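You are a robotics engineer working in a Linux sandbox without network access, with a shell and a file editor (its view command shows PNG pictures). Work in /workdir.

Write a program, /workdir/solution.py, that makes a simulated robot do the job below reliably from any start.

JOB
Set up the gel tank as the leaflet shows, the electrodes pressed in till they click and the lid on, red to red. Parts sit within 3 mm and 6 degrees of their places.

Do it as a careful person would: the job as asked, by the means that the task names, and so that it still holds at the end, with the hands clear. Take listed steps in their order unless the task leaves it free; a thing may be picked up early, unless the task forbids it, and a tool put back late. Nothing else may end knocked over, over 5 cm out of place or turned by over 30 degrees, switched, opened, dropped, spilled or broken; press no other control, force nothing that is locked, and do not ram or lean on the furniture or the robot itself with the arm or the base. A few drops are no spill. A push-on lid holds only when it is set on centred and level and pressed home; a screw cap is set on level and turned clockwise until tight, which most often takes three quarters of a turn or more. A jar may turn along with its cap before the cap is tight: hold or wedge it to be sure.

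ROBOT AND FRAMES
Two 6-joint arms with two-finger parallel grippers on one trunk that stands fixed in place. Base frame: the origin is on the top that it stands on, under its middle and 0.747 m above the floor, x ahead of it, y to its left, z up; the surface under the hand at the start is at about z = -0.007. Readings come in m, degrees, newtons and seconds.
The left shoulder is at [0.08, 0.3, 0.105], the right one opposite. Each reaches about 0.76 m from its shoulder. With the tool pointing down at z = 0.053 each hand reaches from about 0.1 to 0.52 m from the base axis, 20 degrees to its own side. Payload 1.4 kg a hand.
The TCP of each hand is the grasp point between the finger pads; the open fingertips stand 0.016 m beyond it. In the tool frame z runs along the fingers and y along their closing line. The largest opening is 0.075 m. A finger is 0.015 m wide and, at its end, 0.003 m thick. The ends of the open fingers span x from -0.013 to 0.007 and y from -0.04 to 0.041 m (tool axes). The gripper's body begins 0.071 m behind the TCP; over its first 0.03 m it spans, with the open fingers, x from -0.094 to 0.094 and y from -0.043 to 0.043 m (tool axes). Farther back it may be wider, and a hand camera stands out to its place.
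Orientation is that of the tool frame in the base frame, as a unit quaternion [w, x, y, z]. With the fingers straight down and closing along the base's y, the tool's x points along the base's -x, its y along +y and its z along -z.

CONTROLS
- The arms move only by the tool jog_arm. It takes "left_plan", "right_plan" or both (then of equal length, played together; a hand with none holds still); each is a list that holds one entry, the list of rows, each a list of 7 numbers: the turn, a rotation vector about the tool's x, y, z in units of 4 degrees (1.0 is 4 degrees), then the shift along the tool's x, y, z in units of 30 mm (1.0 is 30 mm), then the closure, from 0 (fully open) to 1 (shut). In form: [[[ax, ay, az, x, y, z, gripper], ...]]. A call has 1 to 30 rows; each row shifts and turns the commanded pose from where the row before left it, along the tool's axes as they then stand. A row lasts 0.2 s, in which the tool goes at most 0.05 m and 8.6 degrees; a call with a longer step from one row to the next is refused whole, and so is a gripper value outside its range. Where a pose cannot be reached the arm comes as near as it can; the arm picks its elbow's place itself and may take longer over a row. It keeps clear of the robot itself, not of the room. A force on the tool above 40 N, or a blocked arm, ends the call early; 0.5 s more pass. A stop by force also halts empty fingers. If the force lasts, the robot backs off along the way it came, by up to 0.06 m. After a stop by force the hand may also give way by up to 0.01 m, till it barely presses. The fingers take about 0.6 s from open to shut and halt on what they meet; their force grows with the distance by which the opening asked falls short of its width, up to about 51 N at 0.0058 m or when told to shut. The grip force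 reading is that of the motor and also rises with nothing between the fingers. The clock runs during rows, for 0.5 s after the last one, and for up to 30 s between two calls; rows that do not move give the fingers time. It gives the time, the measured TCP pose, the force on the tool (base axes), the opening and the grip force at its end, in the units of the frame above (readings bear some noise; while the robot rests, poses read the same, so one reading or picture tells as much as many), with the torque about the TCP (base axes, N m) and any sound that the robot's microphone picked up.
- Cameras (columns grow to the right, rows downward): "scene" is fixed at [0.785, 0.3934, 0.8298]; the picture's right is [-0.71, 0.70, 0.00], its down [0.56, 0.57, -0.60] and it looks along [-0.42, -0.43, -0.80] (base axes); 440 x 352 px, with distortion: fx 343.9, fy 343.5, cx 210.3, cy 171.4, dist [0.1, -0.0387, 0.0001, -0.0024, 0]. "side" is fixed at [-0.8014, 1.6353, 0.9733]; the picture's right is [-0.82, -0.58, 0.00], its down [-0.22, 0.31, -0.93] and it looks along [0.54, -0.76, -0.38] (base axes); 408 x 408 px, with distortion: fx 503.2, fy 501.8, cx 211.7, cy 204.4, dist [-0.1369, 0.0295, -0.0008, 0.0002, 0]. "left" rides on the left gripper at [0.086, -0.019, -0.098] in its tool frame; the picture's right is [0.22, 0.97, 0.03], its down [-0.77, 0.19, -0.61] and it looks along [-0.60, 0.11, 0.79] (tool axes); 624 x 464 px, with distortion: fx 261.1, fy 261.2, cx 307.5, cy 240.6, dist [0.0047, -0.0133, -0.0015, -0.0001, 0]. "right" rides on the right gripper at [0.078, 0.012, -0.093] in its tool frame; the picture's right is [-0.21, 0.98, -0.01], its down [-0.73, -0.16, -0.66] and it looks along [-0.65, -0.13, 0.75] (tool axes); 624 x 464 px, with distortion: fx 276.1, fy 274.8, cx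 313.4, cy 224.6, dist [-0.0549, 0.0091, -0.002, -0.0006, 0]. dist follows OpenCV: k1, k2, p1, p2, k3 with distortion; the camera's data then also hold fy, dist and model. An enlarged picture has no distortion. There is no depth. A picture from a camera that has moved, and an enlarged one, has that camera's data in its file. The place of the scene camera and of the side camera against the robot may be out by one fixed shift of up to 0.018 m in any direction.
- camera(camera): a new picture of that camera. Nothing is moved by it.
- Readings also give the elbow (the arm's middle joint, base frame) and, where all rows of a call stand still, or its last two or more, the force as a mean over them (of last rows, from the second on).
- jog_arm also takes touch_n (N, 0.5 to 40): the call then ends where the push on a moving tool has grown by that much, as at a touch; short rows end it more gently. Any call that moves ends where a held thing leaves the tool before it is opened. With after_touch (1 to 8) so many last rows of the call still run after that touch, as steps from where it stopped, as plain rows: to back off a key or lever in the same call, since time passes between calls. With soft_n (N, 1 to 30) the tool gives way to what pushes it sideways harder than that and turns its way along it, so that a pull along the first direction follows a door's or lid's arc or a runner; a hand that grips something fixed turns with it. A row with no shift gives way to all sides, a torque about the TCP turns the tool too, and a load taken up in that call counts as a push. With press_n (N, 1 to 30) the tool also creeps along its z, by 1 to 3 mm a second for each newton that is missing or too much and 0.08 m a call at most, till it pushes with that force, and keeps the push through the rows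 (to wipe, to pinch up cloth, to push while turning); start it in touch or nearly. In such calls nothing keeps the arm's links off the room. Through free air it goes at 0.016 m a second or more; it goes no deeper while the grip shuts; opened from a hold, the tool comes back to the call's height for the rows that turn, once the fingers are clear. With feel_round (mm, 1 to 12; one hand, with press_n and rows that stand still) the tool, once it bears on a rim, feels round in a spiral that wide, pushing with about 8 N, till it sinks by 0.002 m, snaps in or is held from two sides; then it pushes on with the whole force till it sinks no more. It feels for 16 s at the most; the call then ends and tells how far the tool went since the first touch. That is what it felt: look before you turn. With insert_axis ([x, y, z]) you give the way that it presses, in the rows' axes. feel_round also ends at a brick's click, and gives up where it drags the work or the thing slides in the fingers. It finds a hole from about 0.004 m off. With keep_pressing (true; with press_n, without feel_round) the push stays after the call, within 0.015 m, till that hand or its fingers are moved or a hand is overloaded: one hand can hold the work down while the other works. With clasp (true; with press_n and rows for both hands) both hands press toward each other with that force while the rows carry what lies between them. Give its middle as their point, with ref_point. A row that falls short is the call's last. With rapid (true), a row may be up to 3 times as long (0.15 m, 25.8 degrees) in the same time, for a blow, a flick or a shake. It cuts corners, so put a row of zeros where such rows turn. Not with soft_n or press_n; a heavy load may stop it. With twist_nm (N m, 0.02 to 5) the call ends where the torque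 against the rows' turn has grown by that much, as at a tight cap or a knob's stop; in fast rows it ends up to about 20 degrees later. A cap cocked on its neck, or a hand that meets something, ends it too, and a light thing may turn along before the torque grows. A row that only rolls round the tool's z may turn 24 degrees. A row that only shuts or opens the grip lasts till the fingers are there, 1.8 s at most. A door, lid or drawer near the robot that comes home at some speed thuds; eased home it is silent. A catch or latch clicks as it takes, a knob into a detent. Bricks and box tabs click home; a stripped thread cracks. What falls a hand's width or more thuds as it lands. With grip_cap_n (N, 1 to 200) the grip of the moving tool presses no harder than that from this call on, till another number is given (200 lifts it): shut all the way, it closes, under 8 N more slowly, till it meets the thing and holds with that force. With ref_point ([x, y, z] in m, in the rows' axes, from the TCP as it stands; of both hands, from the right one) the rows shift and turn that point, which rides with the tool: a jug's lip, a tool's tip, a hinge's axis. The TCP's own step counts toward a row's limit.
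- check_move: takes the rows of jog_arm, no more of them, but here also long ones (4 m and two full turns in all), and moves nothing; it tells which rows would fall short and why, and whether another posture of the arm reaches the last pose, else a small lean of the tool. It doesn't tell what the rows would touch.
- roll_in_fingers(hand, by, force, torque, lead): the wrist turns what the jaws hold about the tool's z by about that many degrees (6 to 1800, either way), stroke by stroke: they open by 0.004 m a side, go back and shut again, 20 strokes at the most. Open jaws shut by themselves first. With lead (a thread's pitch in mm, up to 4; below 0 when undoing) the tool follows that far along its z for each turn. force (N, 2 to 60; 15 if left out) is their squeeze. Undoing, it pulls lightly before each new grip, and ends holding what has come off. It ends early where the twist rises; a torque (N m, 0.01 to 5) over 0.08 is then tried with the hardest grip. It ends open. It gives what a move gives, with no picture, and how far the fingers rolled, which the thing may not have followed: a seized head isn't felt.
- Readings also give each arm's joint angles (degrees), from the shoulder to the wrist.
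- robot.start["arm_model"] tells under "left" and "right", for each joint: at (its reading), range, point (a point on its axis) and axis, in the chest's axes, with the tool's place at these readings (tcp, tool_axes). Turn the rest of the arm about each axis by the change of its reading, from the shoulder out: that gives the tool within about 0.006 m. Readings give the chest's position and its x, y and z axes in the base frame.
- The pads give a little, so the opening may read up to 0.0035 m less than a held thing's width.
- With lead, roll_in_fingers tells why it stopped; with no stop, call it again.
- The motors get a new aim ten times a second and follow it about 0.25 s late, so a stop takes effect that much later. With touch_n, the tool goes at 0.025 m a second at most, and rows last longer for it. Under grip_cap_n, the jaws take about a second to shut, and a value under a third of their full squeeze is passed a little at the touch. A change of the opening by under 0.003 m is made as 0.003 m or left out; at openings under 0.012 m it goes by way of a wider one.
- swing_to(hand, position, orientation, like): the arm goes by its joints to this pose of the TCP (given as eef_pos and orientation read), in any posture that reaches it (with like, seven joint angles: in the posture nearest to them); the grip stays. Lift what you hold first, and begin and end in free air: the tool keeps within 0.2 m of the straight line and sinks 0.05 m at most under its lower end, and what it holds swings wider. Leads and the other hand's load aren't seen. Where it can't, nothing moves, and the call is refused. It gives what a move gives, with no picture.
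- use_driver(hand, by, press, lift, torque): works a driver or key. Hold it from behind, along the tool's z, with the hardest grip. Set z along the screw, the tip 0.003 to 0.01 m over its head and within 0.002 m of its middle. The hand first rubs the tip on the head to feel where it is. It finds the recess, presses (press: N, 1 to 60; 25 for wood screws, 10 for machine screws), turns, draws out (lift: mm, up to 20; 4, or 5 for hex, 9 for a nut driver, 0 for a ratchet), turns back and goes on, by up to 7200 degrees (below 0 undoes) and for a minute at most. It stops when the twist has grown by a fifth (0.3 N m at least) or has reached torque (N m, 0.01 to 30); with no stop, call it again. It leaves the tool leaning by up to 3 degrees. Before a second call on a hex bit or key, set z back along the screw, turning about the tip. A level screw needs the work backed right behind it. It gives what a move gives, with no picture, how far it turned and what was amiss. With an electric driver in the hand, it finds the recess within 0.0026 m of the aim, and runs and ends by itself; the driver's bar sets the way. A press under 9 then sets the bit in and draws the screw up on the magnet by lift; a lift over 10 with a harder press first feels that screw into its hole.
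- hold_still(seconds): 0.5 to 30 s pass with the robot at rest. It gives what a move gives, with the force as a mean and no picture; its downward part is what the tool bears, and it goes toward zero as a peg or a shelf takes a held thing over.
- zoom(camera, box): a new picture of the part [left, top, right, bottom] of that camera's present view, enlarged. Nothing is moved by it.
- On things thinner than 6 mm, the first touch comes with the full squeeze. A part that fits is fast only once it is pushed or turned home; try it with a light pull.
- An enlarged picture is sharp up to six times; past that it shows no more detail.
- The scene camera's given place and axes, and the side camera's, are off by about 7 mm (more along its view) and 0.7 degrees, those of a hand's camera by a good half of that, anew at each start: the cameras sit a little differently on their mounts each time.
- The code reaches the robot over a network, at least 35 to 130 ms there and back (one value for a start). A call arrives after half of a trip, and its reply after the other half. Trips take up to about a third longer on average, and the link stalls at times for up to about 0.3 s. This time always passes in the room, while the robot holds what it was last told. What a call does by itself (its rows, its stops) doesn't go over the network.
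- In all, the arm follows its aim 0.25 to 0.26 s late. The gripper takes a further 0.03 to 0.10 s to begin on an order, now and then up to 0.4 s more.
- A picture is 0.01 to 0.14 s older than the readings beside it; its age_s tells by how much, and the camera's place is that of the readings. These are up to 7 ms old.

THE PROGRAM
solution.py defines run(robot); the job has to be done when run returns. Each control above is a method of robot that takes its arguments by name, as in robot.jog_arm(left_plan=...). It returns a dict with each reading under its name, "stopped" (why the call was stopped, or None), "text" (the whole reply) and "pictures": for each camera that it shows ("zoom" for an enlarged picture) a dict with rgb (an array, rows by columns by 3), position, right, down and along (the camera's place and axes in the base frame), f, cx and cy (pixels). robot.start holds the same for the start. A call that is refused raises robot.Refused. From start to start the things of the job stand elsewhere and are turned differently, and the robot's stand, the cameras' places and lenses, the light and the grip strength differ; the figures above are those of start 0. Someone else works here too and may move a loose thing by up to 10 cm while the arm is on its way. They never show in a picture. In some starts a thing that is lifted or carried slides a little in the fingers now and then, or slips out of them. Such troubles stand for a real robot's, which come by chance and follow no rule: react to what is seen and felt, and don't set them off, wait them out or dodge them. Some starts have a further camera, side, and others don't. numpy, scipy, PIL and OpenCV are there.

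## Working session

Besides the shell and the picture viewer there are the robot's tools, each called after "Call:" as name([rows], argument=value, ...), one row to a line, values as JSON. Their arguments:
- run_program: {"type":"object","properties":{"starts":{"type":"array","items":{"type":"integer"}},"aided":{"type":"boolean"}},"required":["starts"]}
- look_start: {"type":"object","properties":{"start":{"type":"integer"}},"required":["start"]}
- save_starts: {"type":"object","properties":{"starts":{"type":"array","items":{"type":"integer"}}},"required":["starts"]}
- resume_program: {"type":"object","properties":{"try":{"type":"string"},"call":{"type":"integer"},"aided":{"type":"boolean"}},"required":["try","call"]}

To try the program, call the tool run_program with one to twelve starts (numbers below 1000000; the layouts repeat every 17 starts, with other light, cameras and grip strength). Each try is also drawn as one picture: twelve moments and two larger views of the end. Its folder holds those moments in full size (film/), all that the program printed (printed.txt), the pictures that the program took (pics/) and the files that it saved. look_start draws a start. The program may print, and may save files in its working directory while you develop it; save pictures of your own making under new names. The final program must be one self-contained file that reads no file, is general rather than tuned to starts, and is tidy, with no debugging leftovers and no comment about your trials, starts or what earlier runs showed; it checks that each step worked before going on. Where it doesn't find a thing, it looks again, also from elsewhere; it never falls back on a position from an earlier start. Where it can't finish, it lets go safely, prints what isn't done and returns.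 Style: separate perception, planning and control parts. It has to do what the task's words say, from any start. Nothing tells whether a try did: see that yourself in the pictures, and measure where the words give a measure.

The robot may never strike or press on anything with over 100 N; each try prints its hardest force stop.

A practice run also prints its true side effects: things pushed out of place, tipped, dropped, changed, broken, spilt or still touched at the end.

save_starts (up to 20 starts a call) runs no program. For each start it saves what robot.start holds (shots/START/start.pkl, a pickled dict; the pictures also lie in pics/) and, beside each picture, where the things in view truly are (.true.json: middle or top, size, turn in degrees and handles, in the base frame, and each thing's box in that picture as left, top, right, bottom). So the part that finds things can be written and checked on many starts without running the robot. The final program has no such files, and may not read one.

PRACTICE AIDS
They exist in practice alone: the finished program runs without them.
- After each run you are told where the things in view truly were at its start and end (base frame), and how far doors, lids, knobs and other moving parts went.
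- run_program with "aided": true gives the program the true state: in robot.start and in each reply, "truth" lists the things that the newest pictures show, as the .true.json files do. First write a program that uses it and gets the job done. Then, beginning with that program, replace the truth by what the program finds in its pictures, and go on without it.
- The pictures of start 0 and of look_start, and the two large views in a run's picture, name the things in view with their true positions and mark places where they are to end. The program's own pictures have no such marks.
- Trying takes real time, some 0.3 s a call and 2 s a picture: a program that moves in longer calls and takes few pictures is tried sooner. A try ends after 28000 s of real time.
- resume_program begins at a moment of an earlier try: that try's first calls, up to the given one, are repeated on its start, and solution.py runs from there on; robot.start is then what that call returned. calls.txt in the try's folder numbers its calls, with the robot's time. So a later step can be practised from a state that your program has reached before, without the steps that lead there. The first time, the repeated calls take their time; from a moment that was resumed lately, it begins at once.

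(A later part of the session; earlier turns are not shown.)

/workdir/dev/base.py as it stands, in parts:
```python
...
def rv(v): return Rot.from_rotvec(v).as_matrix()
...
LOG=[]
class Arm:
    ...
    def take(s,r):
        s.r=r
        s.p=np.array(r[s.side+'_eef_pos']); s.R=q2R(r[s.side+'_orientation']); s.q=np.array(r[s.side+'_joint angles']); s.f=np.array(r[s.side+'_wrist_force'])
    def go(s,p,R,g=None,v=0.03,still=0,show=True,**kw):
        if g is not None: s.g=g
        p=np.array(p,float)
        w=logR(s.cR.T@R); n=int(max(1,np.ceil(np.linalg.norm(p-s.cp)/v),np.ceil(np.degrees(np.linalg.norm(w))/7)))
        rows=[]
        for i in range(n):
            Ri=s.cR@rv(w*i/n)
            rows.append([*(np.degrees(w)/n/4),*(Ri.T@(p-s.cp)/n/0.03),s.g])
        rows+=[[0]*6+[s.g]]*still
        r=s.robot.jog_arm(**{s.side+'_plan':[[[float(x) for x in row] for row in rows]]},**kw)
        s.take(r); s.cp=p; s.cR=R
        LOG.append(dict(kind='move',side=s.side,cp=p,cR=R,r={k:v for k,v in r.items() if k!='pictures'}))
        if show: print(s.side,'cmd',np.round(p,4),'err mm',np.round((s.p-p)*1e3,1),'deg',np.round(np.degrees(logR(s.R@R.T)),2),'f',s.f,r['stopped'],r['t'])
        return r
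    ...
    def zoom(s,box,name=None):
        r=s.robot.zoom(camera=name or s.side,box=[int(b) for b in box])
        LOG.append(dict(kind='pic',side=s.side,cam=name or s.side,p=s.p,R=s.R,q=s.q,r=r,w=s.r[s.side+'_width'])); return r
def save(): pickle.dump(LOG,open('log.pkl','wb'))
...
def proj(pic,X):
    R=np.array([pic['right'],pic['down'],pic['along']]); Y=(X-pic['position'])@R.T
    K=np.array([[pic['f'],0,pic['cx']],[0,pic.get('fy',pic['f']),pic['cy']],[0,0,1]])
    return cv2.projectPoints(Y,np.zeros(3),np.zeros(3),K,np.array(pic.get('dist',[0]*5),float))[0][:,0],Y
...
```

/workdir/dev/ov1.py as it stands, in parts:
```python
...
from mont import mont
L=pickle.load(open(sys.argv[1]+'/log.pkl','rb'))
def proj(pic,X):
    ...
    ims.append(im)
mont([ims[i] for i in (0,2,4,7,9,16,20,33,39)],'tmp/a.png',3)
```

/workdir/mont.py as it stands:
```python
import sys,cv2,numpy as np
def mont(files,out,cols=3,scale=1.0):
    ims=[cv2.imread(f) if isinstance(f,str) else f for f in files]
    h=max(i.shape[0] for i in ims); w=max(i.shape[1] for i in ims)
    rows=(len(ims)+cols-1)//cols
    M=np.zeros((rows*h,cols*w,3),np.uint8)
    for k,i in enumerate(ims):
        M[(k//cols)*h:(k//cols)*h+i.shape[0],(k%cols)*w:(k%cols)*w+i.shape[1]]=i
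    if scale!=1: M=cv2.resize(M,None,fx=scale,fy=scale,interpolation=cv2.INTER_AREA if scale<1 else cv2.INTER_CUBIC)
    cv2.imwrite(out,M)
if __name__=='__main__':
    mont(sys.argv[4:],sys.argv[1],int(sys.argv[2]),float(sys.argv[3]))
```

View /workdir/runs/005_start10/film.png

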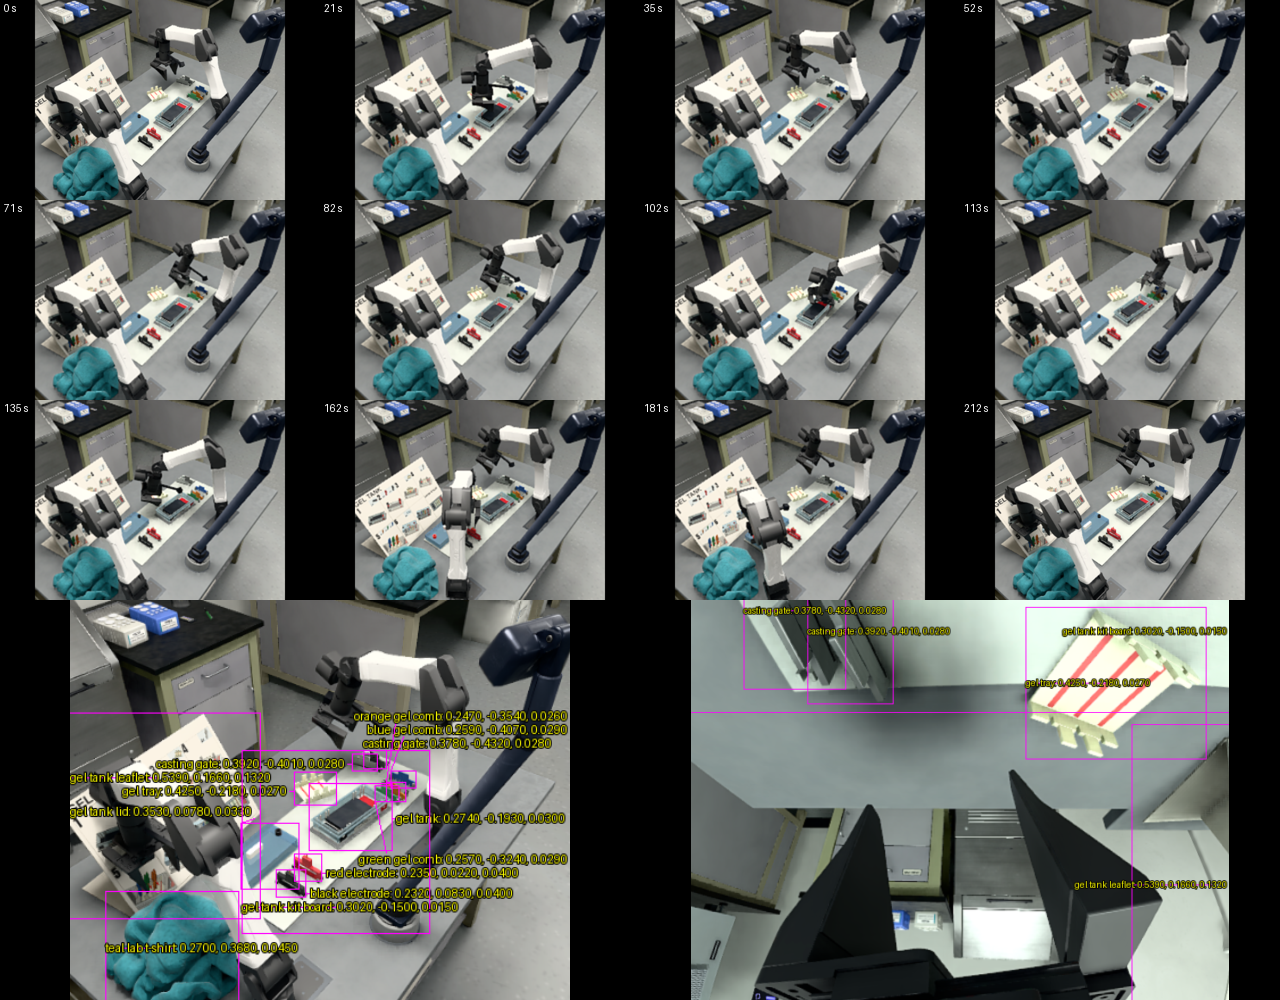

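```bash
cd /workdir; cat > dev/show.py <<'E'
import sys; sys.path[:0]=['dev','.']
from base import *
from mont import mont
L=pickle.load(open(sys.argv[1]+'/log.pkl','rb'))
ims=[]
for i,l in enumerate(L):
    if l['kind']=='move' and l['r']['stopped']: print(i,l['side'],l['cp'],l['r']['stopped'],l['r'][l['side']+'_eef_pos'],l['r'][l['side']+'_wrist_force'],np.round(l['cR'],2))
    if l['kind']=='pic' and sys.argv[2] in l.get('name',''):
        im=l['r']['pictures']['zoom']['rgb'][...,::-1].copy(); cv2.putText(im,str(i),(5,20),0,.7,(0,255,255),2); ims.append(im)
print(len(ims))
mont(ims[:int(sys.argv[3])] if len(sys.argv)>3 else ims,'tmp/a.png',3)
E
python3 dev/show.py runs/005_start10 "gel tray"
```

```text
94 right [ 0.22758465 -0.33995999  0.11212982] stopped in row 5 (right hand): the force on the tool passed its limit at 40 N (the readings are from after the stop); the commanded pose is now the measured one [0.2703, -0.2823, 0.0595] [1.3, -1.0, 0.9] [[ 0.28  0.96  0.1 ]
 [ 0.9  -0.29  0.33]
 [ 0.34  0.   -0.94]]
9
```

View /workdir/tmp/a.png

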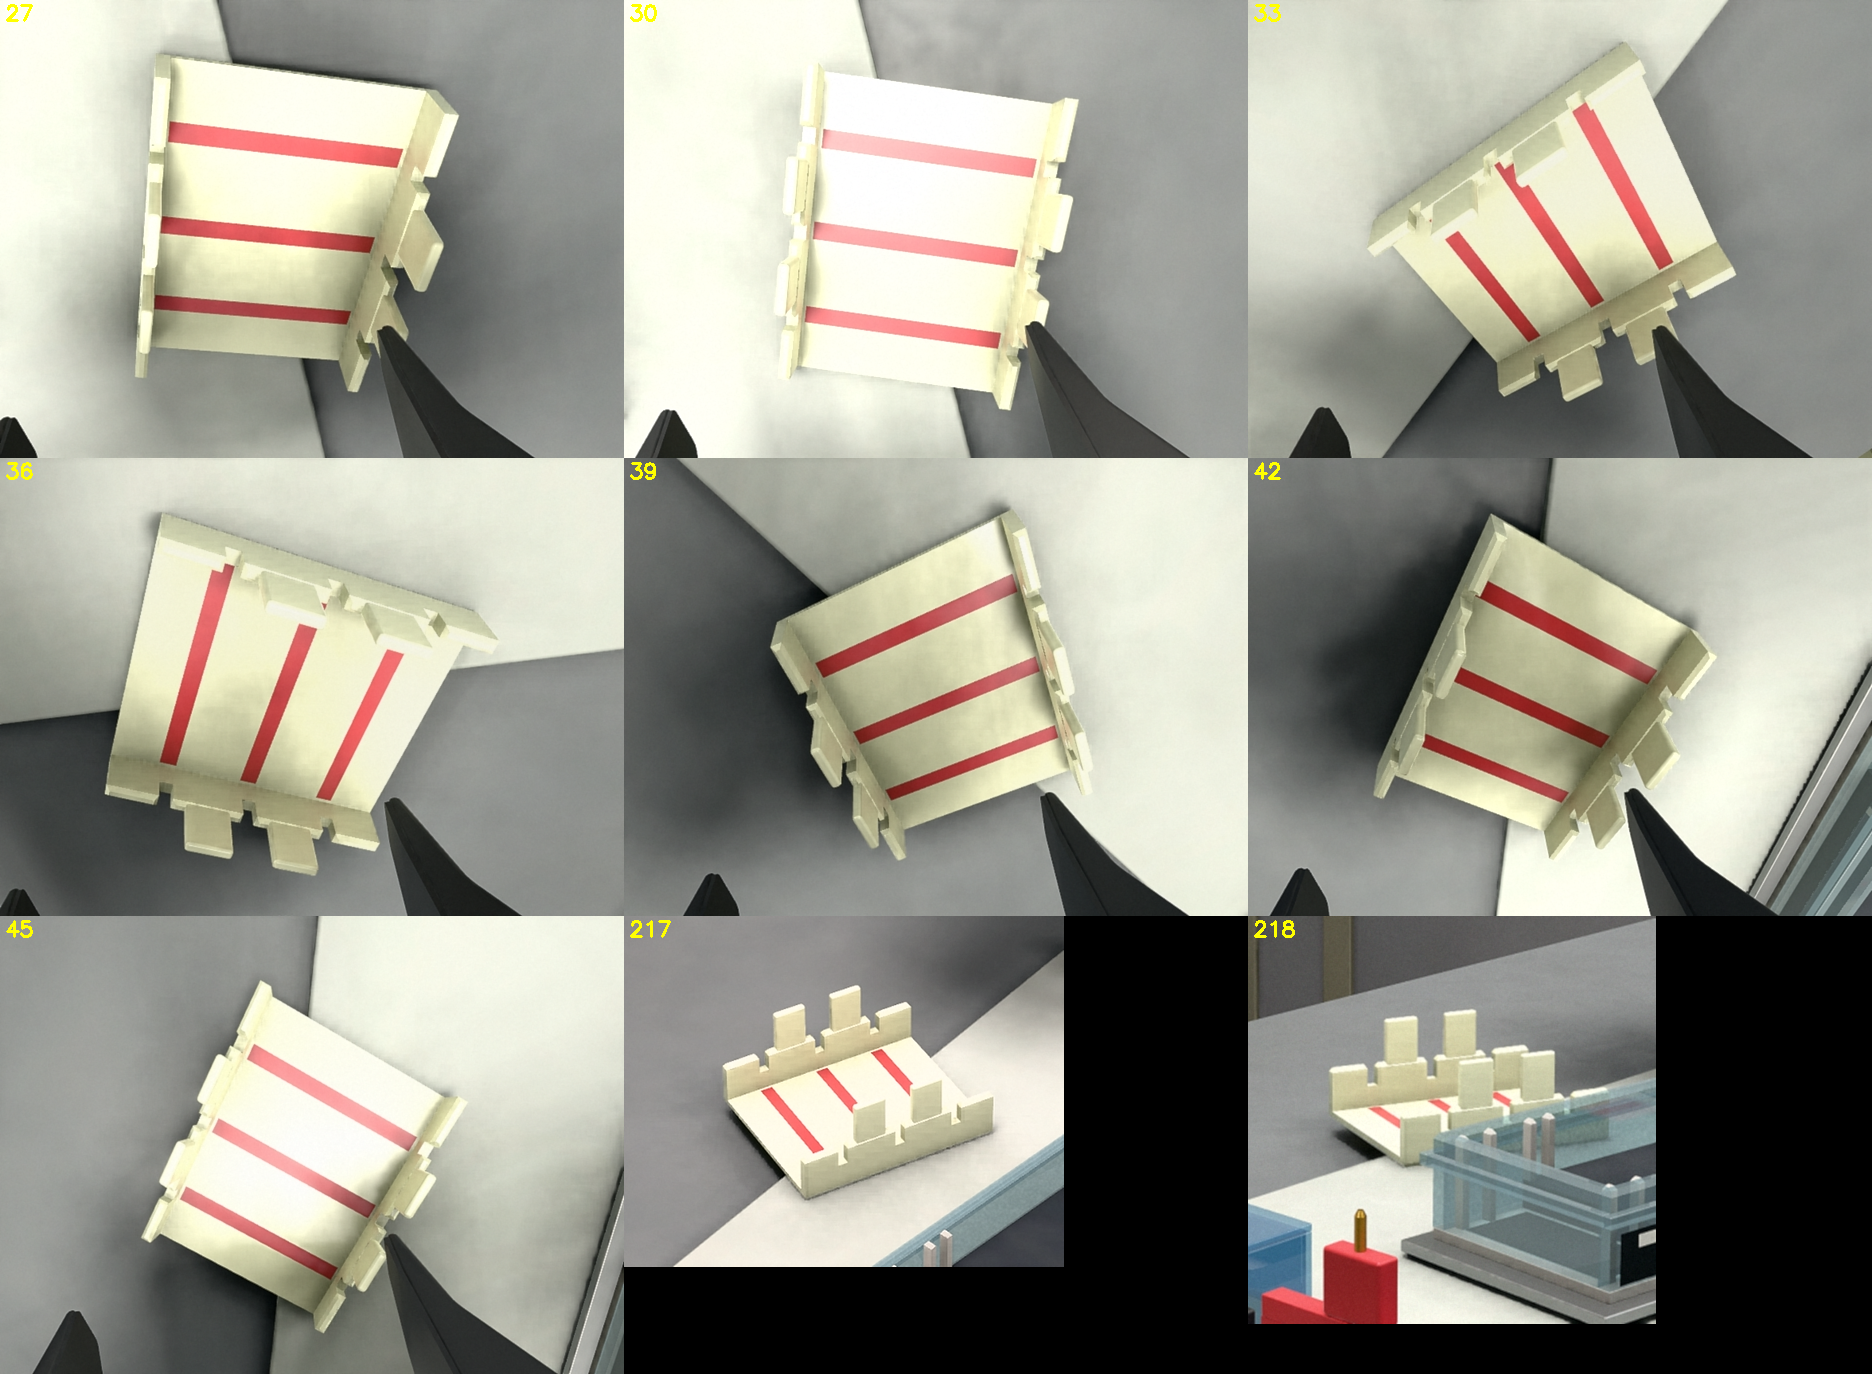

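```bash
cd /workdir; cat > dev/show2.py <<'E'
import sys; sys.path[:0]=['dev','.']
from base import *
from mont import mont
L=pickle.load(open(sys.argv[1]+'/log.pkl','rb'))
if len(sys.argv)==2:
    print([(i,l['name'][-9:]) for i,l in enumerate(L) if 'name' in l]); sys.exit()
ims=[]
for i in map(int,sys.argv[3:]):
    im=list(L[i]['r']['pictures'].values())[0]['rgb'][...,::-1].copy(); cv2.putText(im,str(i),(5,20),0,.7,(0,255,255),2); ims.append(im)
mont(ims,sys.argv[2],3)
E
python3 dev/show2.py runs/005_start0; python3 dev/show2.py runs/005_start10
```

```text
[(2, 'gel tank'), (5, 'gel tank'), (8, 'gel tank'), (11, 'gel tank'), (14, 'gel tank'), (17, 'gel tank'), (20, 'gel tank'), (24, 'ting gate'), (27, 'ting gate'), (30, 'ting gate'), (33, 'ting gate'), (36, 'ting gate'), (39, 'ting gate'), (42, 'ting gate'), (46, ' gel comb'), (49, ' gel comb'), (52, ' gel comb'), (55, ' gel comb'), (58, ' gel comb'), (61, ' gel comb'), (64, ' gel comb'), (68, ' gel comb'), (71, ' gel comb'), (74, ' gel comb'), (77, ' gel comb'), (80, ' gel comb'), (83, ' gel comb'), (86, ' gel comb'), (90, ' gel comb'), (93, ' gel comb'), (96, ' gel comb'), (99, ' gel comb'), (102, ' gel comb'), (105, ' gel comb'), (108, ' gel comb'), (114, 'electrode'), (117, 'electrode'), (120, 'electrode'), (123, 'electrode'), (126, 'electrode'), (129, 'electrode'), (132, 'electrode'), (136, 'electrode'), (139, 'electrode'), (142, 'electrode'), (145, 'electrode'), (148, 'electrode'), (151, 'electrode'), (154, 'electrode'), (157, ' tank lid'), (161, 'gel tank'), (164, 'gel tank'), (167, 'gel tank'), (170, 'gel tank'), (173, 'gel tray'), (174, 'gel tray'), (175, 'ting gate'), (176, 'ting gate'), (177, 'ing gate2'), (178, 'ing gate2'), (179, ' gel comb'), (180, ' gel comb'), (181, ' gel comb'), (182, ' gel comb'),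 (183, ' gel comb'), (184, ' gel comb'), (185, ' tank lid'), (186, ' tank lid'), (187, 'electrode'), (188, 'electrode'), (189, 'electrode'), (190, 'electrode'), (191, 'k leaflet'), (192, 'k leaflet'), (193, 'kit board'), (194, 'kit board'), (195, 'gel tank'), (196, 'gel tank')]
[(2, 'gel tank'), (5, 'gel tank'), (8, 'gel tank'), (11, 'gel tank'), (14, 'gel tank'), (17, 'gel tank'), (20, 'gel tank'), (24, ' tank lid'), (27, 'gel tray'), (30, 'gel tray'), (33, 'gel tray'), (36, 'gel tray'), (39, 'gel tray'), (42, 'gel tray'), (45, 'gel tray'), (49, 'ting gate'), (52, 'ting gate'), (55, 'ting gate'), (58, 'ting gate'), (61, 'ting gate'), (64, 'ting gate'), (67, 'ting gate'), (71, ' gel comb'), (74, ' gel comb'), (77, ' gel comb'), (80, ' gel comb'), (83, ' gel comb'), (86, ' gel comb'), (89, ' gel comb'), (93, ' gel comb'), (96, ' gel comb'), (99, ' gel comb'), (102, ' gel comb'), (105, ' gel comb'), (108, ' gel comb'), (111, ' gel comb'), (114, ' gel comb'), (117, ' gel comb'), (121, ' gel comb'), (124, ' gel comb'), (127, ' gel comb'), (130, ' gel comb'), (133, ' gel comb'), (136, ' gel comb'), (139, ' gel comb'), (142, ' gel comb'), (145, ' gel comb'), (152, 'electrode'), (155, 'electrode'), (158, 'electrode'), (161, 'electrode'), (164, 'electrode'), (167, 'electrode'), (170, 'electrode'), (174, 'electrode'), (177, 'electrode'), (180, 'electrode'), (183, 'electrode'), (186, 'electrode'), (189, 'electrode'), (192, 'electrode'), (196, ' tank lid'), (199, ' tank lid'), (202, ' tank lid'), (205, ' tank lid'), (208, ' tank lid'), (211, ' tank lid'), (214, ' tank lid'), (217, 'gel tray'), (218, 'gel tray'), (219, 'ting gate'), (220, 'ting gate'), (221, 'ing gate2'), (222, 'ing gate2'), (223, ' gel comb'), (224, ' gel comb'), (225, ' gel comb'), (226, ' gel comb'), (227, ' gel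 comb'), (228, ' gel comb'), (229, ' tank lid'), (230, ' tank lid'), (231, 'electrode'), (232, 'electrode'), (233, 'electrode'), (234, 'electrode'), (235, 'k leaflet'), (236, 'k leaflet'), (237, 'kit board'), (238, 'kit board'), (239, 'gel tank'), (240, 'gel tank')]
```

```bash
cd /workdir; python3 dev/show2.py runs/005_start0 tmp/a.png 5 8 11 17 164 195; python3 dev/show2.py runs/005_start10 tmp/b.png 49 64 71 86 130 152 196 205 230
```

```text
(no output)
```

View /workdir/tmp/a.png

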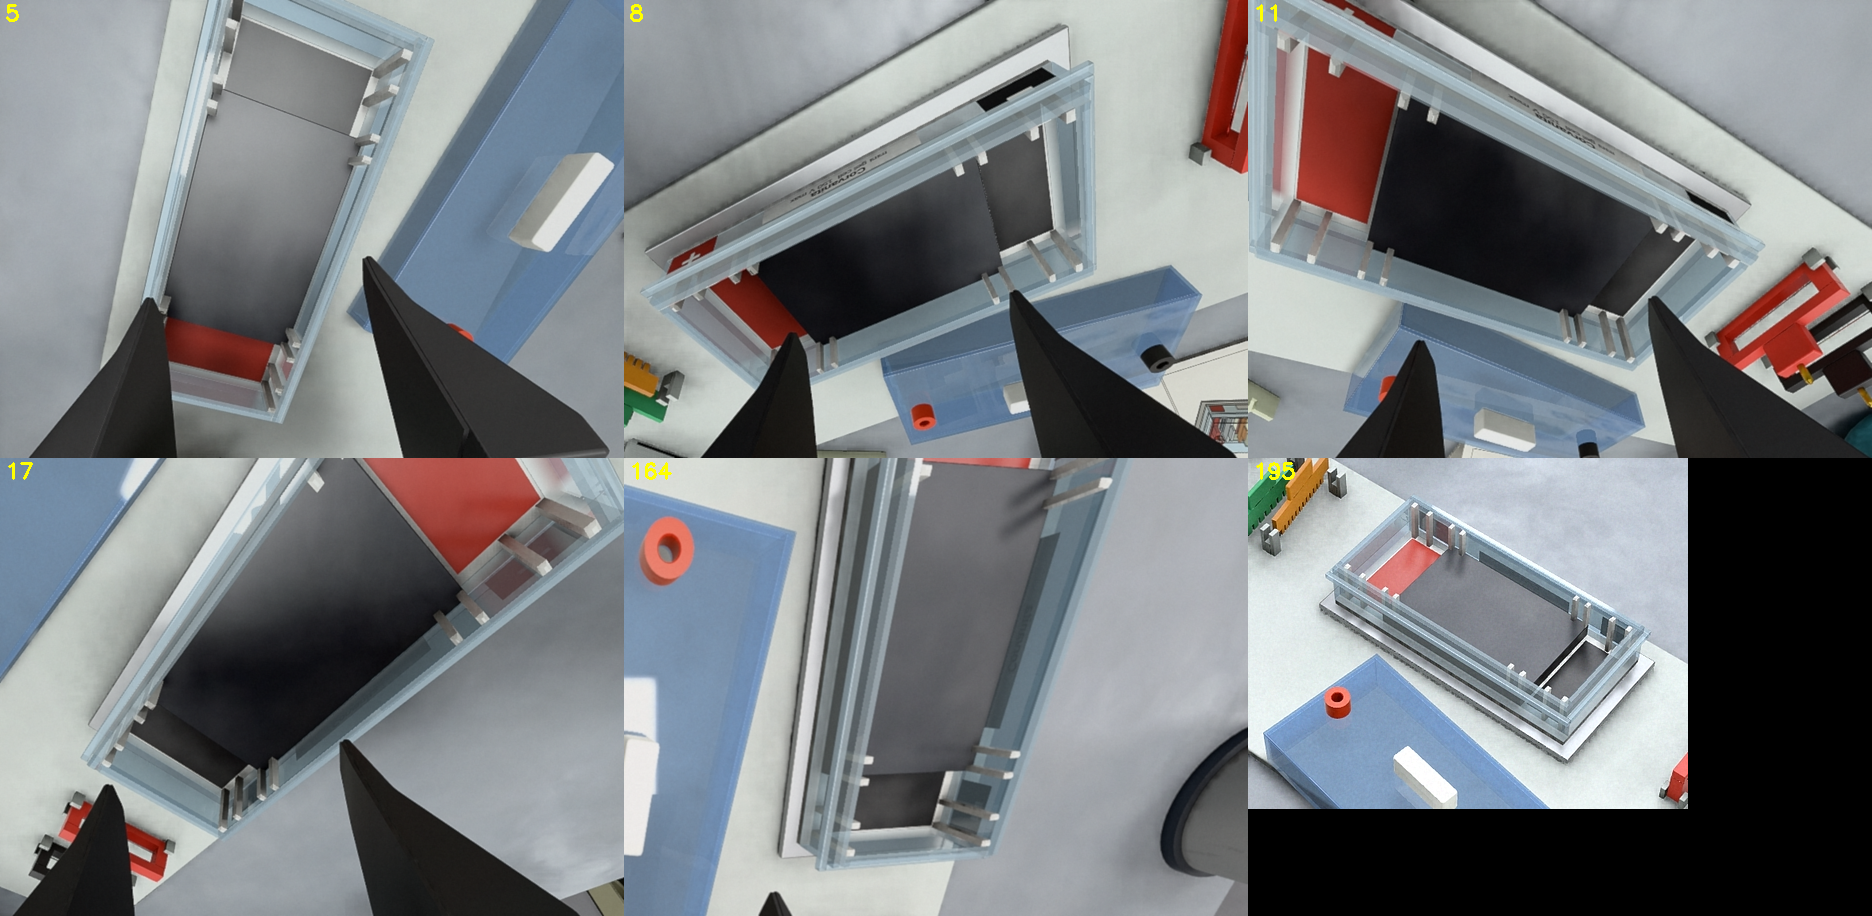

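View /workdir/tmp/b.png

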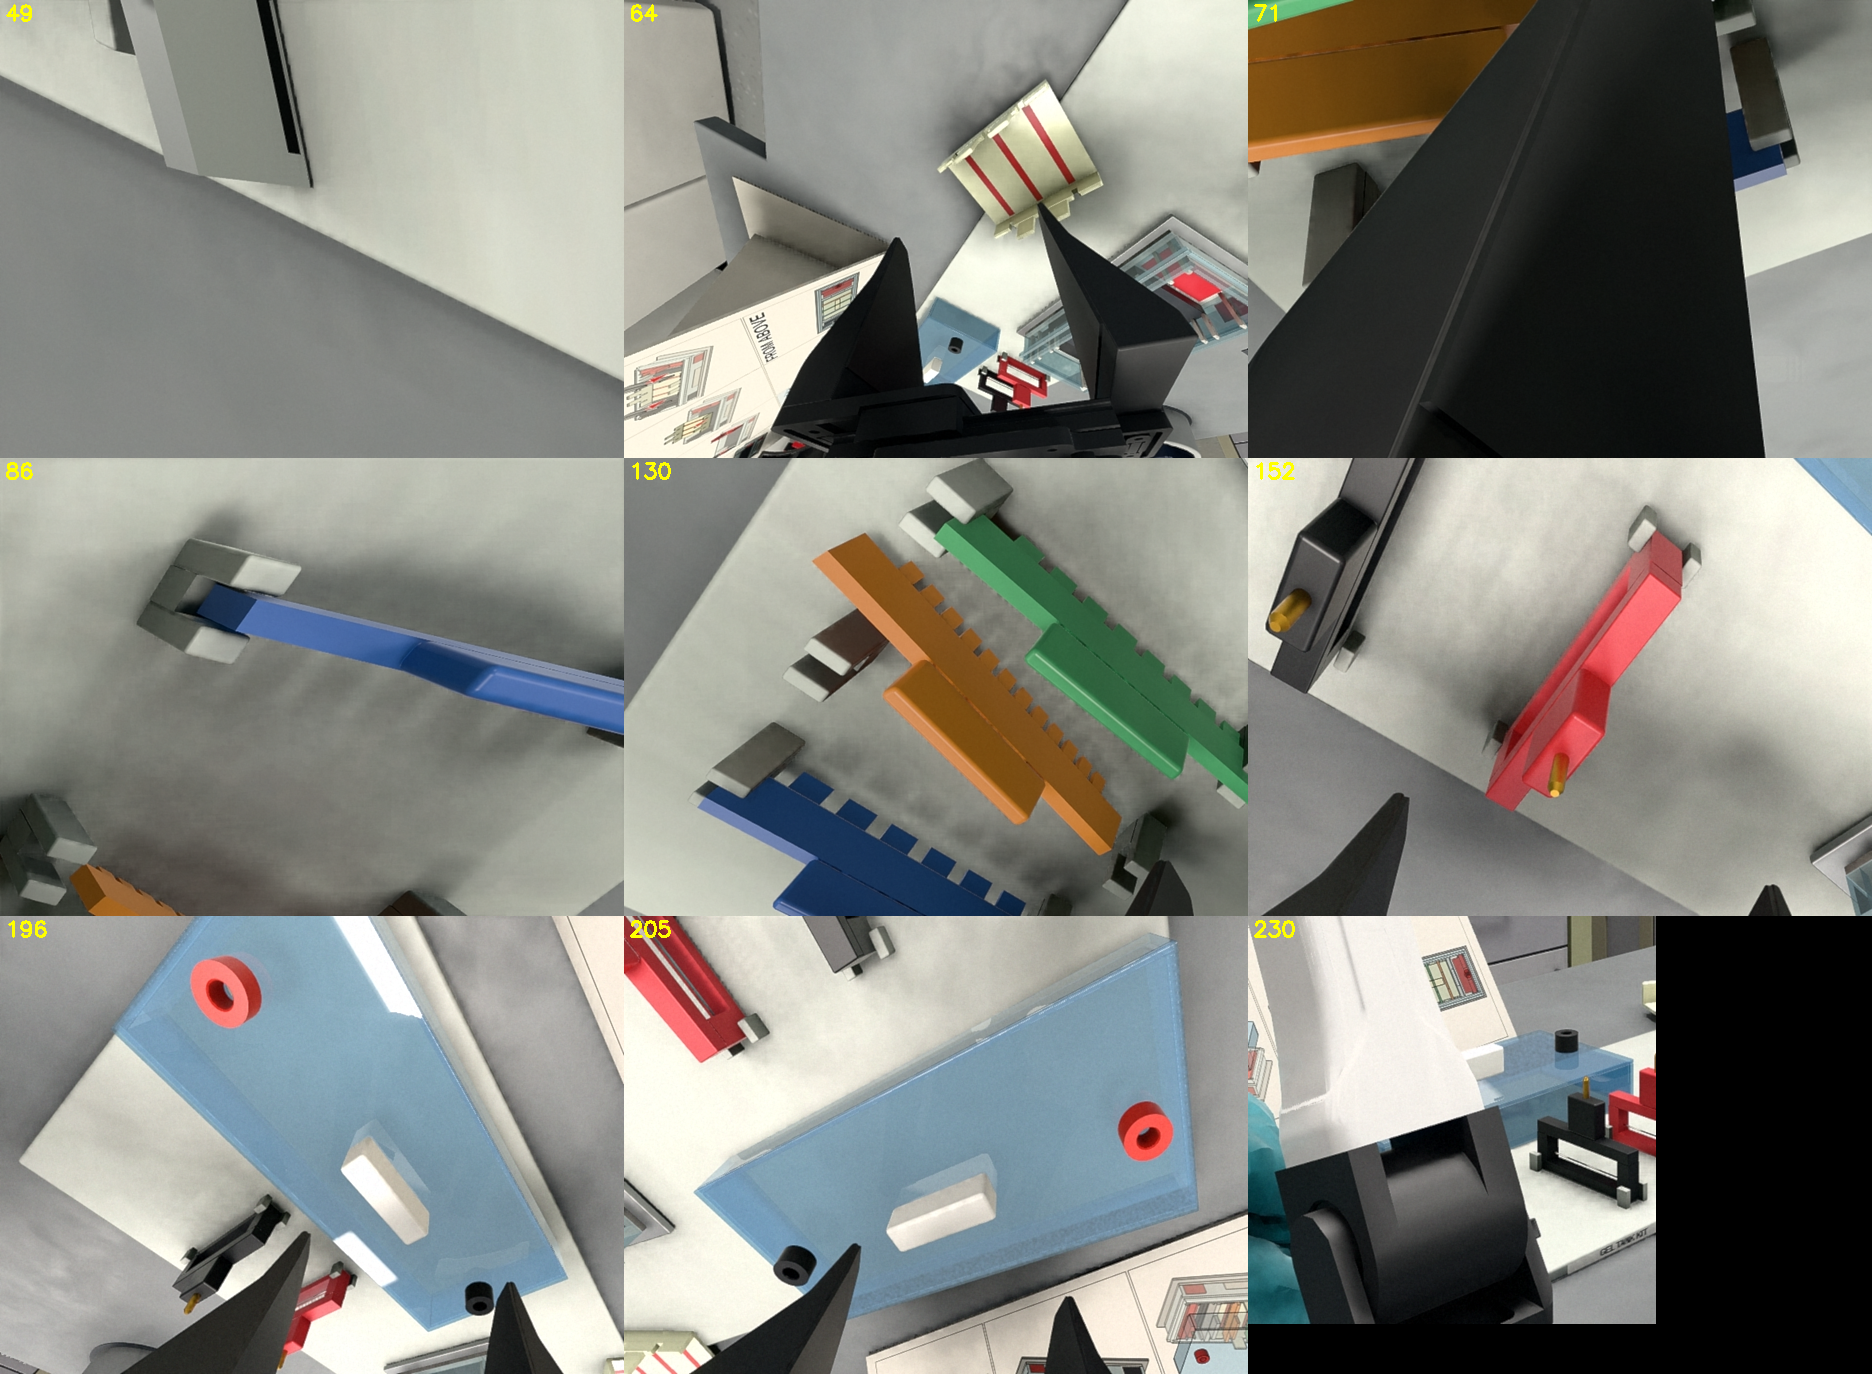

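```bash
cd /workdir
python3 - <<'E'
import pickle
L=pickle.load(open('/workdir/runs/005_start10/log.pkl','rb'))
seen=0
for l in L:
    if l['kind']=='move':
        t=[x for x in l['r']['text'].split('\n') if not x.startswith(('left_','right_','chest','t:')) and 'allow a turn' not in x]
        if t and seen<6: print(l['cp'],t); seen+=1
E
cat > dev/geo.py <<'E'
import numpy as np, cv2
from scipy.spatial import ConvexHull
from scipy.spatial.transform import Rotation
MM=1e-3
def rot(v): return cv2.Rodrigues(np.asarray(v,float))[0]
def rotvec(R): return Rotation.from_matrix(R).as_rotvec()
def pose(R=np.eye(3),p=(0,0,0)):
    T=np.eye(4); T[:3,:3]=R; T[:3,3]=p; return T
inv=np.linalg.inv
def apply(T,X): return X@T[:3,:3].T+T[:3,3]
def unit(v): return v/np.maximum(np.linalg.norm(v,axis=-1,keepdims=True),1e-12)
class Picture:
    def __init__(s,d):
        s.rgb=d['rgb']; s.h,s.w=s.rgb.shape[:2]
        s.f=np.array([d['f'],d.get('fy',d['f'])]); s.c=np.array([d['cx'],d['cy']]); s.dist=np.array(d.get('dist',[0]*5),float)
        s.read=pose(Rotation.from_matrix(np.array([d['right'],d['down'],d['along']]).T).as_matrix(),d['position'])
    def project(s,Y):
        z=np.maximum(Y[...,2],1e-4); x=np.clip(Y[...,0]/z,-2,2); y=np.clip(Y[...,1]/z,-2,2)
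        k1,k2,p1,p2=s.dist[:4]; r=np.minimum(x*x+y*y,4); g=1+r*(k1+k2*r)
        return np.stack([x*g+2*p1*x*y+p2*(r+2*x*x),y*g+p1*(r+2*y*y)+2*p2*x*y],-1)*s.f+s.c
    def rays(s,u):
        K=np.array([[s.f[0],0,s.c[0]],[0,s.f[1],s.c[1]],[0,0,1]])
        v=cv2.undistortPoints(np.asarray(u,float).reshape(-1,1,2),K,s.dist)[:,0]
        return np.c_[v,np.ones(len(v))]
E
cat dev/base.py > solution.py; cat >> solution.py <<'E'
def run(robot):
    T={t['name']:t for t in robot.start['truth']}
    a=Arm(robot,'right')
    def at(n,loc): return rv([0,0,np.radians(T[n]['yaw'])])@np.array(loc)+T[n]['centre']
    for n,loc,half in [('gel tank',[0,0,0],.135),('gel tank',[0.07,0,0],.075),('gel tank',[-0.07,0,0],.075),('gel tank',[0.07,0.04,0.01],.04),('gel tank',[-0.07,-0.04,0.01],.04),('gel tray',[0,0,0],.075),('gel tank lid',[0,0,0],.125),('red electrode',[0,0,0],.06),('casting gate',[0,0,0],.06),('blue gel comb',[0,0,0],.06),('orange gel comb',[0,0,0],.06),('gel tank leaflet',[0,0,0],.27)]:
        if n not in T: continue
        for cam in ('scene','side'):
            if cam not in robot.start['pictures']: continue
            pic=robot.start['pictures'][cam]
            u,Y=proj(pic,at(n,loc)[None]); r=pic['f']*half/Y[0,2]
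            try: a.zoom(np.round(np.r_[u[0]-[r,r*.8],u[0]+[r,r*.8]]),cam); LOG[-1]['name']=n
            except robot.Refused as e: pass
    LOG.append(dict(kind='start',r=robot.start))
    save()
E
```

```text
[ 0.4351293  -0.18884714  0.11012982] ['right hand out of reach, approached as far as the arm can: row 8 (row 8: joint 4 at its end (1 is at the shoulder); short by 0.002 m and 4.0 degrees)']
[ 0.37912867 -0.37892939  0.11305892] ['right hand out of reach, approached as far as the arm can: row 4 (row 4: joint 4 at its end (1 is at the shoulder); short by 0.011 m and 7.0 degrees)']
[ 0.3622282  -0.41216582  0.11112982] ['right hand out of reach, approached as far as the arm can: row 1 (row 1: joint 4 at its end (1 is at the shoulder); short by 0.009 m and 6.0 degrees)']
[ 0.37132612 -0.4165235   0.11305892] ['right hand out of reach, approached as far as the arm can: row 8 (row 8: joint 6 at its end (1 is at the shoulder); short by 0.001 m and 7.0 degrees)']
[ 0.39024556 -0.42604938  0.11305892] ['right hand out of reach, approached as far as the arm can: row 1 (row 1: joint 6 at its end (1 is at the shoulder); short by 0.001 m and 6.0 degrees)']
[ 0.40970399 -0.41767936  0.11305892] ['right hand out of reach, approached as far as the arm can: row 1 (row 1: joint 6 at its end (1 is at the shoulder); short by 0.002 m and 6.0 degrees)']
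```

Call:
run_program(starts=[12,13,6], aided=true)

```text
start 12: the program ran to its end; ended at 1 s after 24 calls; force stops 0; side effects: ts shirt is still touched; picture: runs/006_start12/film.png
truly, at the start (base frame, m): gel tray middle [0.395, -0.274, 0.021], turned -88.0 degrees; casting gate middle [0.396, -0.501, 0.022], turned 110.0 degrees; casting gate middle [0.421, -0.536, 0.022], turned 86.0 degrees; blue gel comb middle [0.278, -0.485, 0.023], turned -85.0 degrees; green gel comb middle [0.271, -0.397, 0.023], turned 95.0 degrees; orange gel comb middle [0.282, -0.421, 0.02], turned 99.0 degrees; gel tank lid middle [0.365, 0.029, 0.027], turned 95.0 degrees; black electrode middle [0.237, 0.03, 0.035], turned -85.0 degrees; red electrode middle [0.242, -0.033, 0.035], turned 95.0 degrees; teal lab t-shirt middle [0.29, 0.312, 0.038], its own corners (two of the hem, then the upper outer ends) [[0.307, 0.405, -0.006], [0.291, 0.372, -0.006], [0.225, 0.398, 0.021], [0.245, 0.392, 0.012]], the middle of its top edge [0.269, 0.258, 0.072], 14% lying open; gel tank leaflet middle [0.566, 0.102, 0.125], turned -84.0 degrees; small gel pack middle [0.154, -0.628, -0.183]; teal sample box inner wall middle [0.136, -0.486, -0.191], turned to 0.0 degrees (shut 90.0, open 0.0); teal sample box front wall middle [0.187, -0.482, -0.191], turned to -0.0 degrees (shut 90.0, open 0.0); gel tank middle [0.264, -0.217, 0.024], turned -85.0 degrees; teal sample box left front ear middle [0.176, -0.368, -0.191], turned to -0.0 degrees (shut 90.0, open 0.0)
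truly, at the end (base frame, m): gel tray middle [0.395, -0.274, 0.021], turned -88.0 degrees; casting gate middle [0.396, -0.501, 0.022], turned 110.0 degrees; casting gate middle [0.421, -0.536, 0.022], turned 86.0 degrees; blue gel comb middle [0.278, -0.485, 0.023], turned -85.0 degrees; green gel comb middle [0.271, -0.397, 0.023], turned 95.0 degrees; orange gel comb middle [0.282, -0.421, 0.02], turned 99.0 degrees; gel tank lid middle [0.365, 0.029, 0.027], turned 95.0 degrees; black electrode middle [0.237, 0.03, 0.035], turned -85.0 degrees; red electrode middle [0.242, -0.033, 0.035], turned 95.0 degrees; teal lab t-shirt middle [0.29, 0.312, 0.039], its own corners (two of the hem, then the upper outer ends) [[0.307, 0.405, -0.006], [0.291, 0.372, -0.006], [0.225, 0.398, 0.021], [0.245, 0.392, 0.012]], the middle of its top edge [0.269, 0.259, 0.073], 14% lying open; gel tank leaflet middle [0.566, 0.102, 0.125], turned -84.0 degrees; small gel pack middle [0.154, -0.628, -0.183]; teal sample box inner wall middle [0.136, -0.486, -0.191], turned to 0.0 degrees (shut 90.0, open 0.0); teal sample box front wall middle [0.187, -0.482, -0.191], turned to -0.0 degrees (shut 90.0, open 0.0); gel tank middle [0.264, -0.217, 0.024], turned -85.0 degrees; teal sample box left front ear middle [0.176, -0.368, -0.191], turned to -0.0 degrees (shut 90.0, open 0.0)
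truly, parts that move: teal sample box inner wall turns from 90 (shut) to 0 (open) degrees: 0 at the start, 0 to 0 on the way, 0 at the end; teal sample box front wall turns from 90 (shut) to 0 (open) degrees: -0 at the start, -0 to -0 on the way, -0 at the end; teal sample box left front ear turns from 90 (shut) to 0 (open) degrees: -0 at the start, -0 to -0 on the way, -0 at the end

start 13: the program ran to its end; ended at 1 s after 24 calls; force stops 0; side effects: ts shirt is still touched; picture: runs/006_start13/film.png
truly, at the start (base frame, m): gel tray middle [0.5, -0.296, 0.023], turned 15.0 degrees; casting gate middle [0.384, -0.429, 0.027], turned -65.0 degrees; casting gate middle [0.39, -0.46, 0.027], turned 99.0 degrees; blue gel comb middle [0.282, -0.41, 0.028], turned -88.0 degrees; green gel comb middle [0.28, -0.322, 0.028], turned -89.0 degrees; orange gel comb middle [0.272, -0.352, 0.024], turned 83.0 degrees; gel tank lid middle [0.391, 0.091, 0.031], turned 98.0 degrees; black electrode middle [0.268, 0.106, 0.04], turned -88.0 degrees; red electrode middle [0.269, 0.043, 0.04], turned 92.0 degrees; teal lab t-shirt middle [0.318, 0.378, 0.042], its own corners (two of the hem, then the upper outer ends) [[0.356, 0.476, -0.002], [0.339, 0.445, -0.002], [0.274, 0.474, 0.028], [0.288, 0.473, 0.001]], the middle of its top edge [0.298, 0.318, 0.075], 13% lying open; gel tank leaflet middle [0.599, 0.188, 0.129], turned -90.0 degrees; vacuum manifold kit board middle [0.503, 0.109, -0.177], turned -88.0 degrees; gel tank middle [0.281, -0.142, 0.029], turned -88.0 degrees; gel tank kit board middle [0.335, -0.14, 0.012], turned -88.0 degrees
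truly, at the end (base frame, m): gel tray middle [0.5, -0.296, 0.023], turned 15.0 degrees; casting gate middle [0.384, -0.429, 0.027], turned -65.0 degrees; casting gate middle [0.39, -0.46, 0.027], turned 99.0 degrees; blue gel comb middle [0.282, -0.41, 0.028], turned -88.0 degrees; green gel comb middle [0.28, -0.322, 0.028], turned -89.0 degrees; orange gel comb middle [0.272, -0.352, 0.024], turned 83.0 degrees; gel tank lid middle [0.391, 0.091, 0.031], turned 98.0 degrees; black electrode middle [0.268, 0.106, 0.04], turned -88.0 degrees; red electrode middle [0.269, 0.043, 0.04], turned 92.0 degrees; teal lab t-shirt middle [0.317, 0.378, 0.042], its own corners (two of the hem, then the upper outer ends) [[0.356, 0.476, -0.002], [0.339, 0.445, -0.002], [0.275, 0.474, 0.027], [0.288, 0.472, 0.001]], the middle of its top edge [0.298, 0.318, 0.075], 13% lying open; gel tank leaflet middle [0.599, 0.188, 0.129], turned -90.0 degrees; vacuum manifold kit board middle [0.503, 0.109, -0.177], turned -88.0 degrees; gel tank middle [0.281, -0.142, 0.029], turned -88.0 degrees; gel tank kit board middle [0.335, -0.14, 0.012], turned -88.0 degrees

start 6: the program ran to its end; ended at 2 s after 14 calls; force stops 0; side effects: none; picture: runs/006_start6/film.png
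truly, at the start (base frame, m): gel tray middle [0.518, -0.3, 0.015], turned 177.0 degrees; casting gate middle [0.406, -0.434, 0.024], turned 95.0 degrees; casting gate middle [0.403, -0.492, 0.024], turned 59.0 degrees; blue gel comb middle [0.275, -0.442, 0.025], turned -88.0 degrees; green gel comb middle [0.271, -0.367, 0.021], turned 91.0 degrees; orange gel comb middle [0.273, -0.398, 0.025], turned 92.0 degrees; gel tank lid middle [0.4, 0.067, 0.029], turned 98.0 degrees; black electrode middle [0.256, 0.074, 0.037], turned -88.0 degrees; red electrode middle [0.263, 0.027, 0.037], turned 96.0 degrees; teal lab t-shirt middle [0.302, 0.346, 0.04], its own corners (two of the hem, then the upper outer ends) [[0.341, 0.445, -0.004], [0.324, 0.413, -0.004], [0.259, 0.442, 0.025], [0.273, 0.441, -0.002]], the middle of its top edge [0.283, 0.286, 0.072], 12% lying open; gel tank leaflet middle [0.601, 0.156, 0.127], turned -91.0 degrees; teal sample box right front ear middle [0.185, -0.549, -0.189], turned to -0.0 degrees (shut 90.0, open 0.0); small gel pack middle [0.165, -0.654, -0.182]; teal sample box wall top middle [0.158, -0.436, -0.189], turned to -0.0 degrees (shut 90.0, open 0.0); teal sample box inner wall middle [0.132, -0.437, -0.189], turned to 0.0 degrees (shut 90.0, open 0.0); teal sample box front wall middle [0.184, -0.435, -0.189], turned to -0.0 degrees (shut 90.0, open 0.0)
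truly, at the end (base frame, m): gel tray middle [0.518, -0.3, 0.015], turned 177.0 degrees; casting gate middle [0.406, -0.434, 0.024], turned 95.0 degrees; casting gate middle [0.403, -0.492, 0.024], turned 59.0 degrees; blue gel comb middle [0.275, -0.442, 0.025], turned -88.0 degrees; green gel comb middle [0.271, -0.367, 0.021], turned 91.0 degrees; orange gel comb middle [0.273, -0.398, 0.025], turned 92.0 degrees; gel tank lid middle [0.4, 0.067, 0.029], turned 98.0 degrees; black electrode middle [0.256, 0.074, 0.037], turned -88.0 degrees; red electrode middle [0.263, 0.027, 0.037], turned 96.0 degrees; teal lab t-shirt middle [0.302, 0.346, 0.04], its own corners (two of the hem, then the upper outer ends) [[0.341, 0.445, -0.004], [0.324, 0.413, -0.004], [0.259, 0.442, 0.025], [0.273, 0.441, -0.002]], the middle of its top edge [0.283, 0.286, 0.072], 12% lying open; gel tank leaflet middle [0.601, 0.156, 0.127], turned -91.0 degrees; teal sample box right front ear middle [0.185, -0.549, -0.189], turned to -0.0 degrees (shut 90.0, open 0.0); small gel pack middle [0.165, -0.654, -0.182]; teal sample box wall top middle [0.158, -0.436, -0.189], turned to -0.0 degrees (shut 90.0, open 0.0); teal sample box inner wall middle [0.132, -0.437, -0.189], turned to 0.0 degrees (shut 90.0, open 0.0); teal sample box front wall middle [0.184, -0.435, -0.189], turned to -0.0 degrees (shut 90.0, open 0.0)
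truly, parts that move: teal sample box right front ear turns from 90 (shut) to 0 (open) degrees: -0 at the start, -0 to -0 on the way, -0 at the end; teal sample box wall top turns from 90 (shut) to 0 (open) degrees: -0 at the start, -0 to -0 on the way, -0 at the end; teal sample box inner wall turns from 90 (shut) to 0 (open) degrees: 0 at the start, 0 to 0 on the way, 0 at the end; teal sample box front wall turns from 90 (shut) to 0 (open) degrees: -0 at the start, -0 to -0 on the way, -0 at the end
```

```bash
cd /workdir; python3 dev/show2.py runs/006_start12; python3 - <<'E'
import sys; sys.path[:0]=['dev','.']
import pickle,cv2
from mont import mont
ims=[]
for run,idx in (('12',[2,4,6]),('13',[2,4,8])):
    L=pickle.load(open(f'runs/006_start{run}/log.pkl','rb'))
    ims+=[L[i]['r']['pictures']['zoom']['rgb'][...,::-1] for i in idx]
mont(ims,'tmp/a.png',3,1.5)
E
```

```text
[(0, 'gel tank'), (1, 'gel tank'), (2, 'gel tank'), (3, 'gel tank'), (4, 'gel tank'), (5, 'gel tank'), (6, 'gel tank'), (7, 'gel tank'), (8, 'gel tank'), (9, 'gel tank'), (10, 'gel tray'), (11, 'gel tray'), (12, ' tank lid'), (13, ' tank lid'), (14, 'electrode'), (15, 'electrode'), (16, 'ting gate'), (17, 'ting gate'), (18, ' gel comb'), (19, ' gel comb'), (20, ' gel comb'), (21, ' gel comb'), (22, 'k leaflet')]
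```

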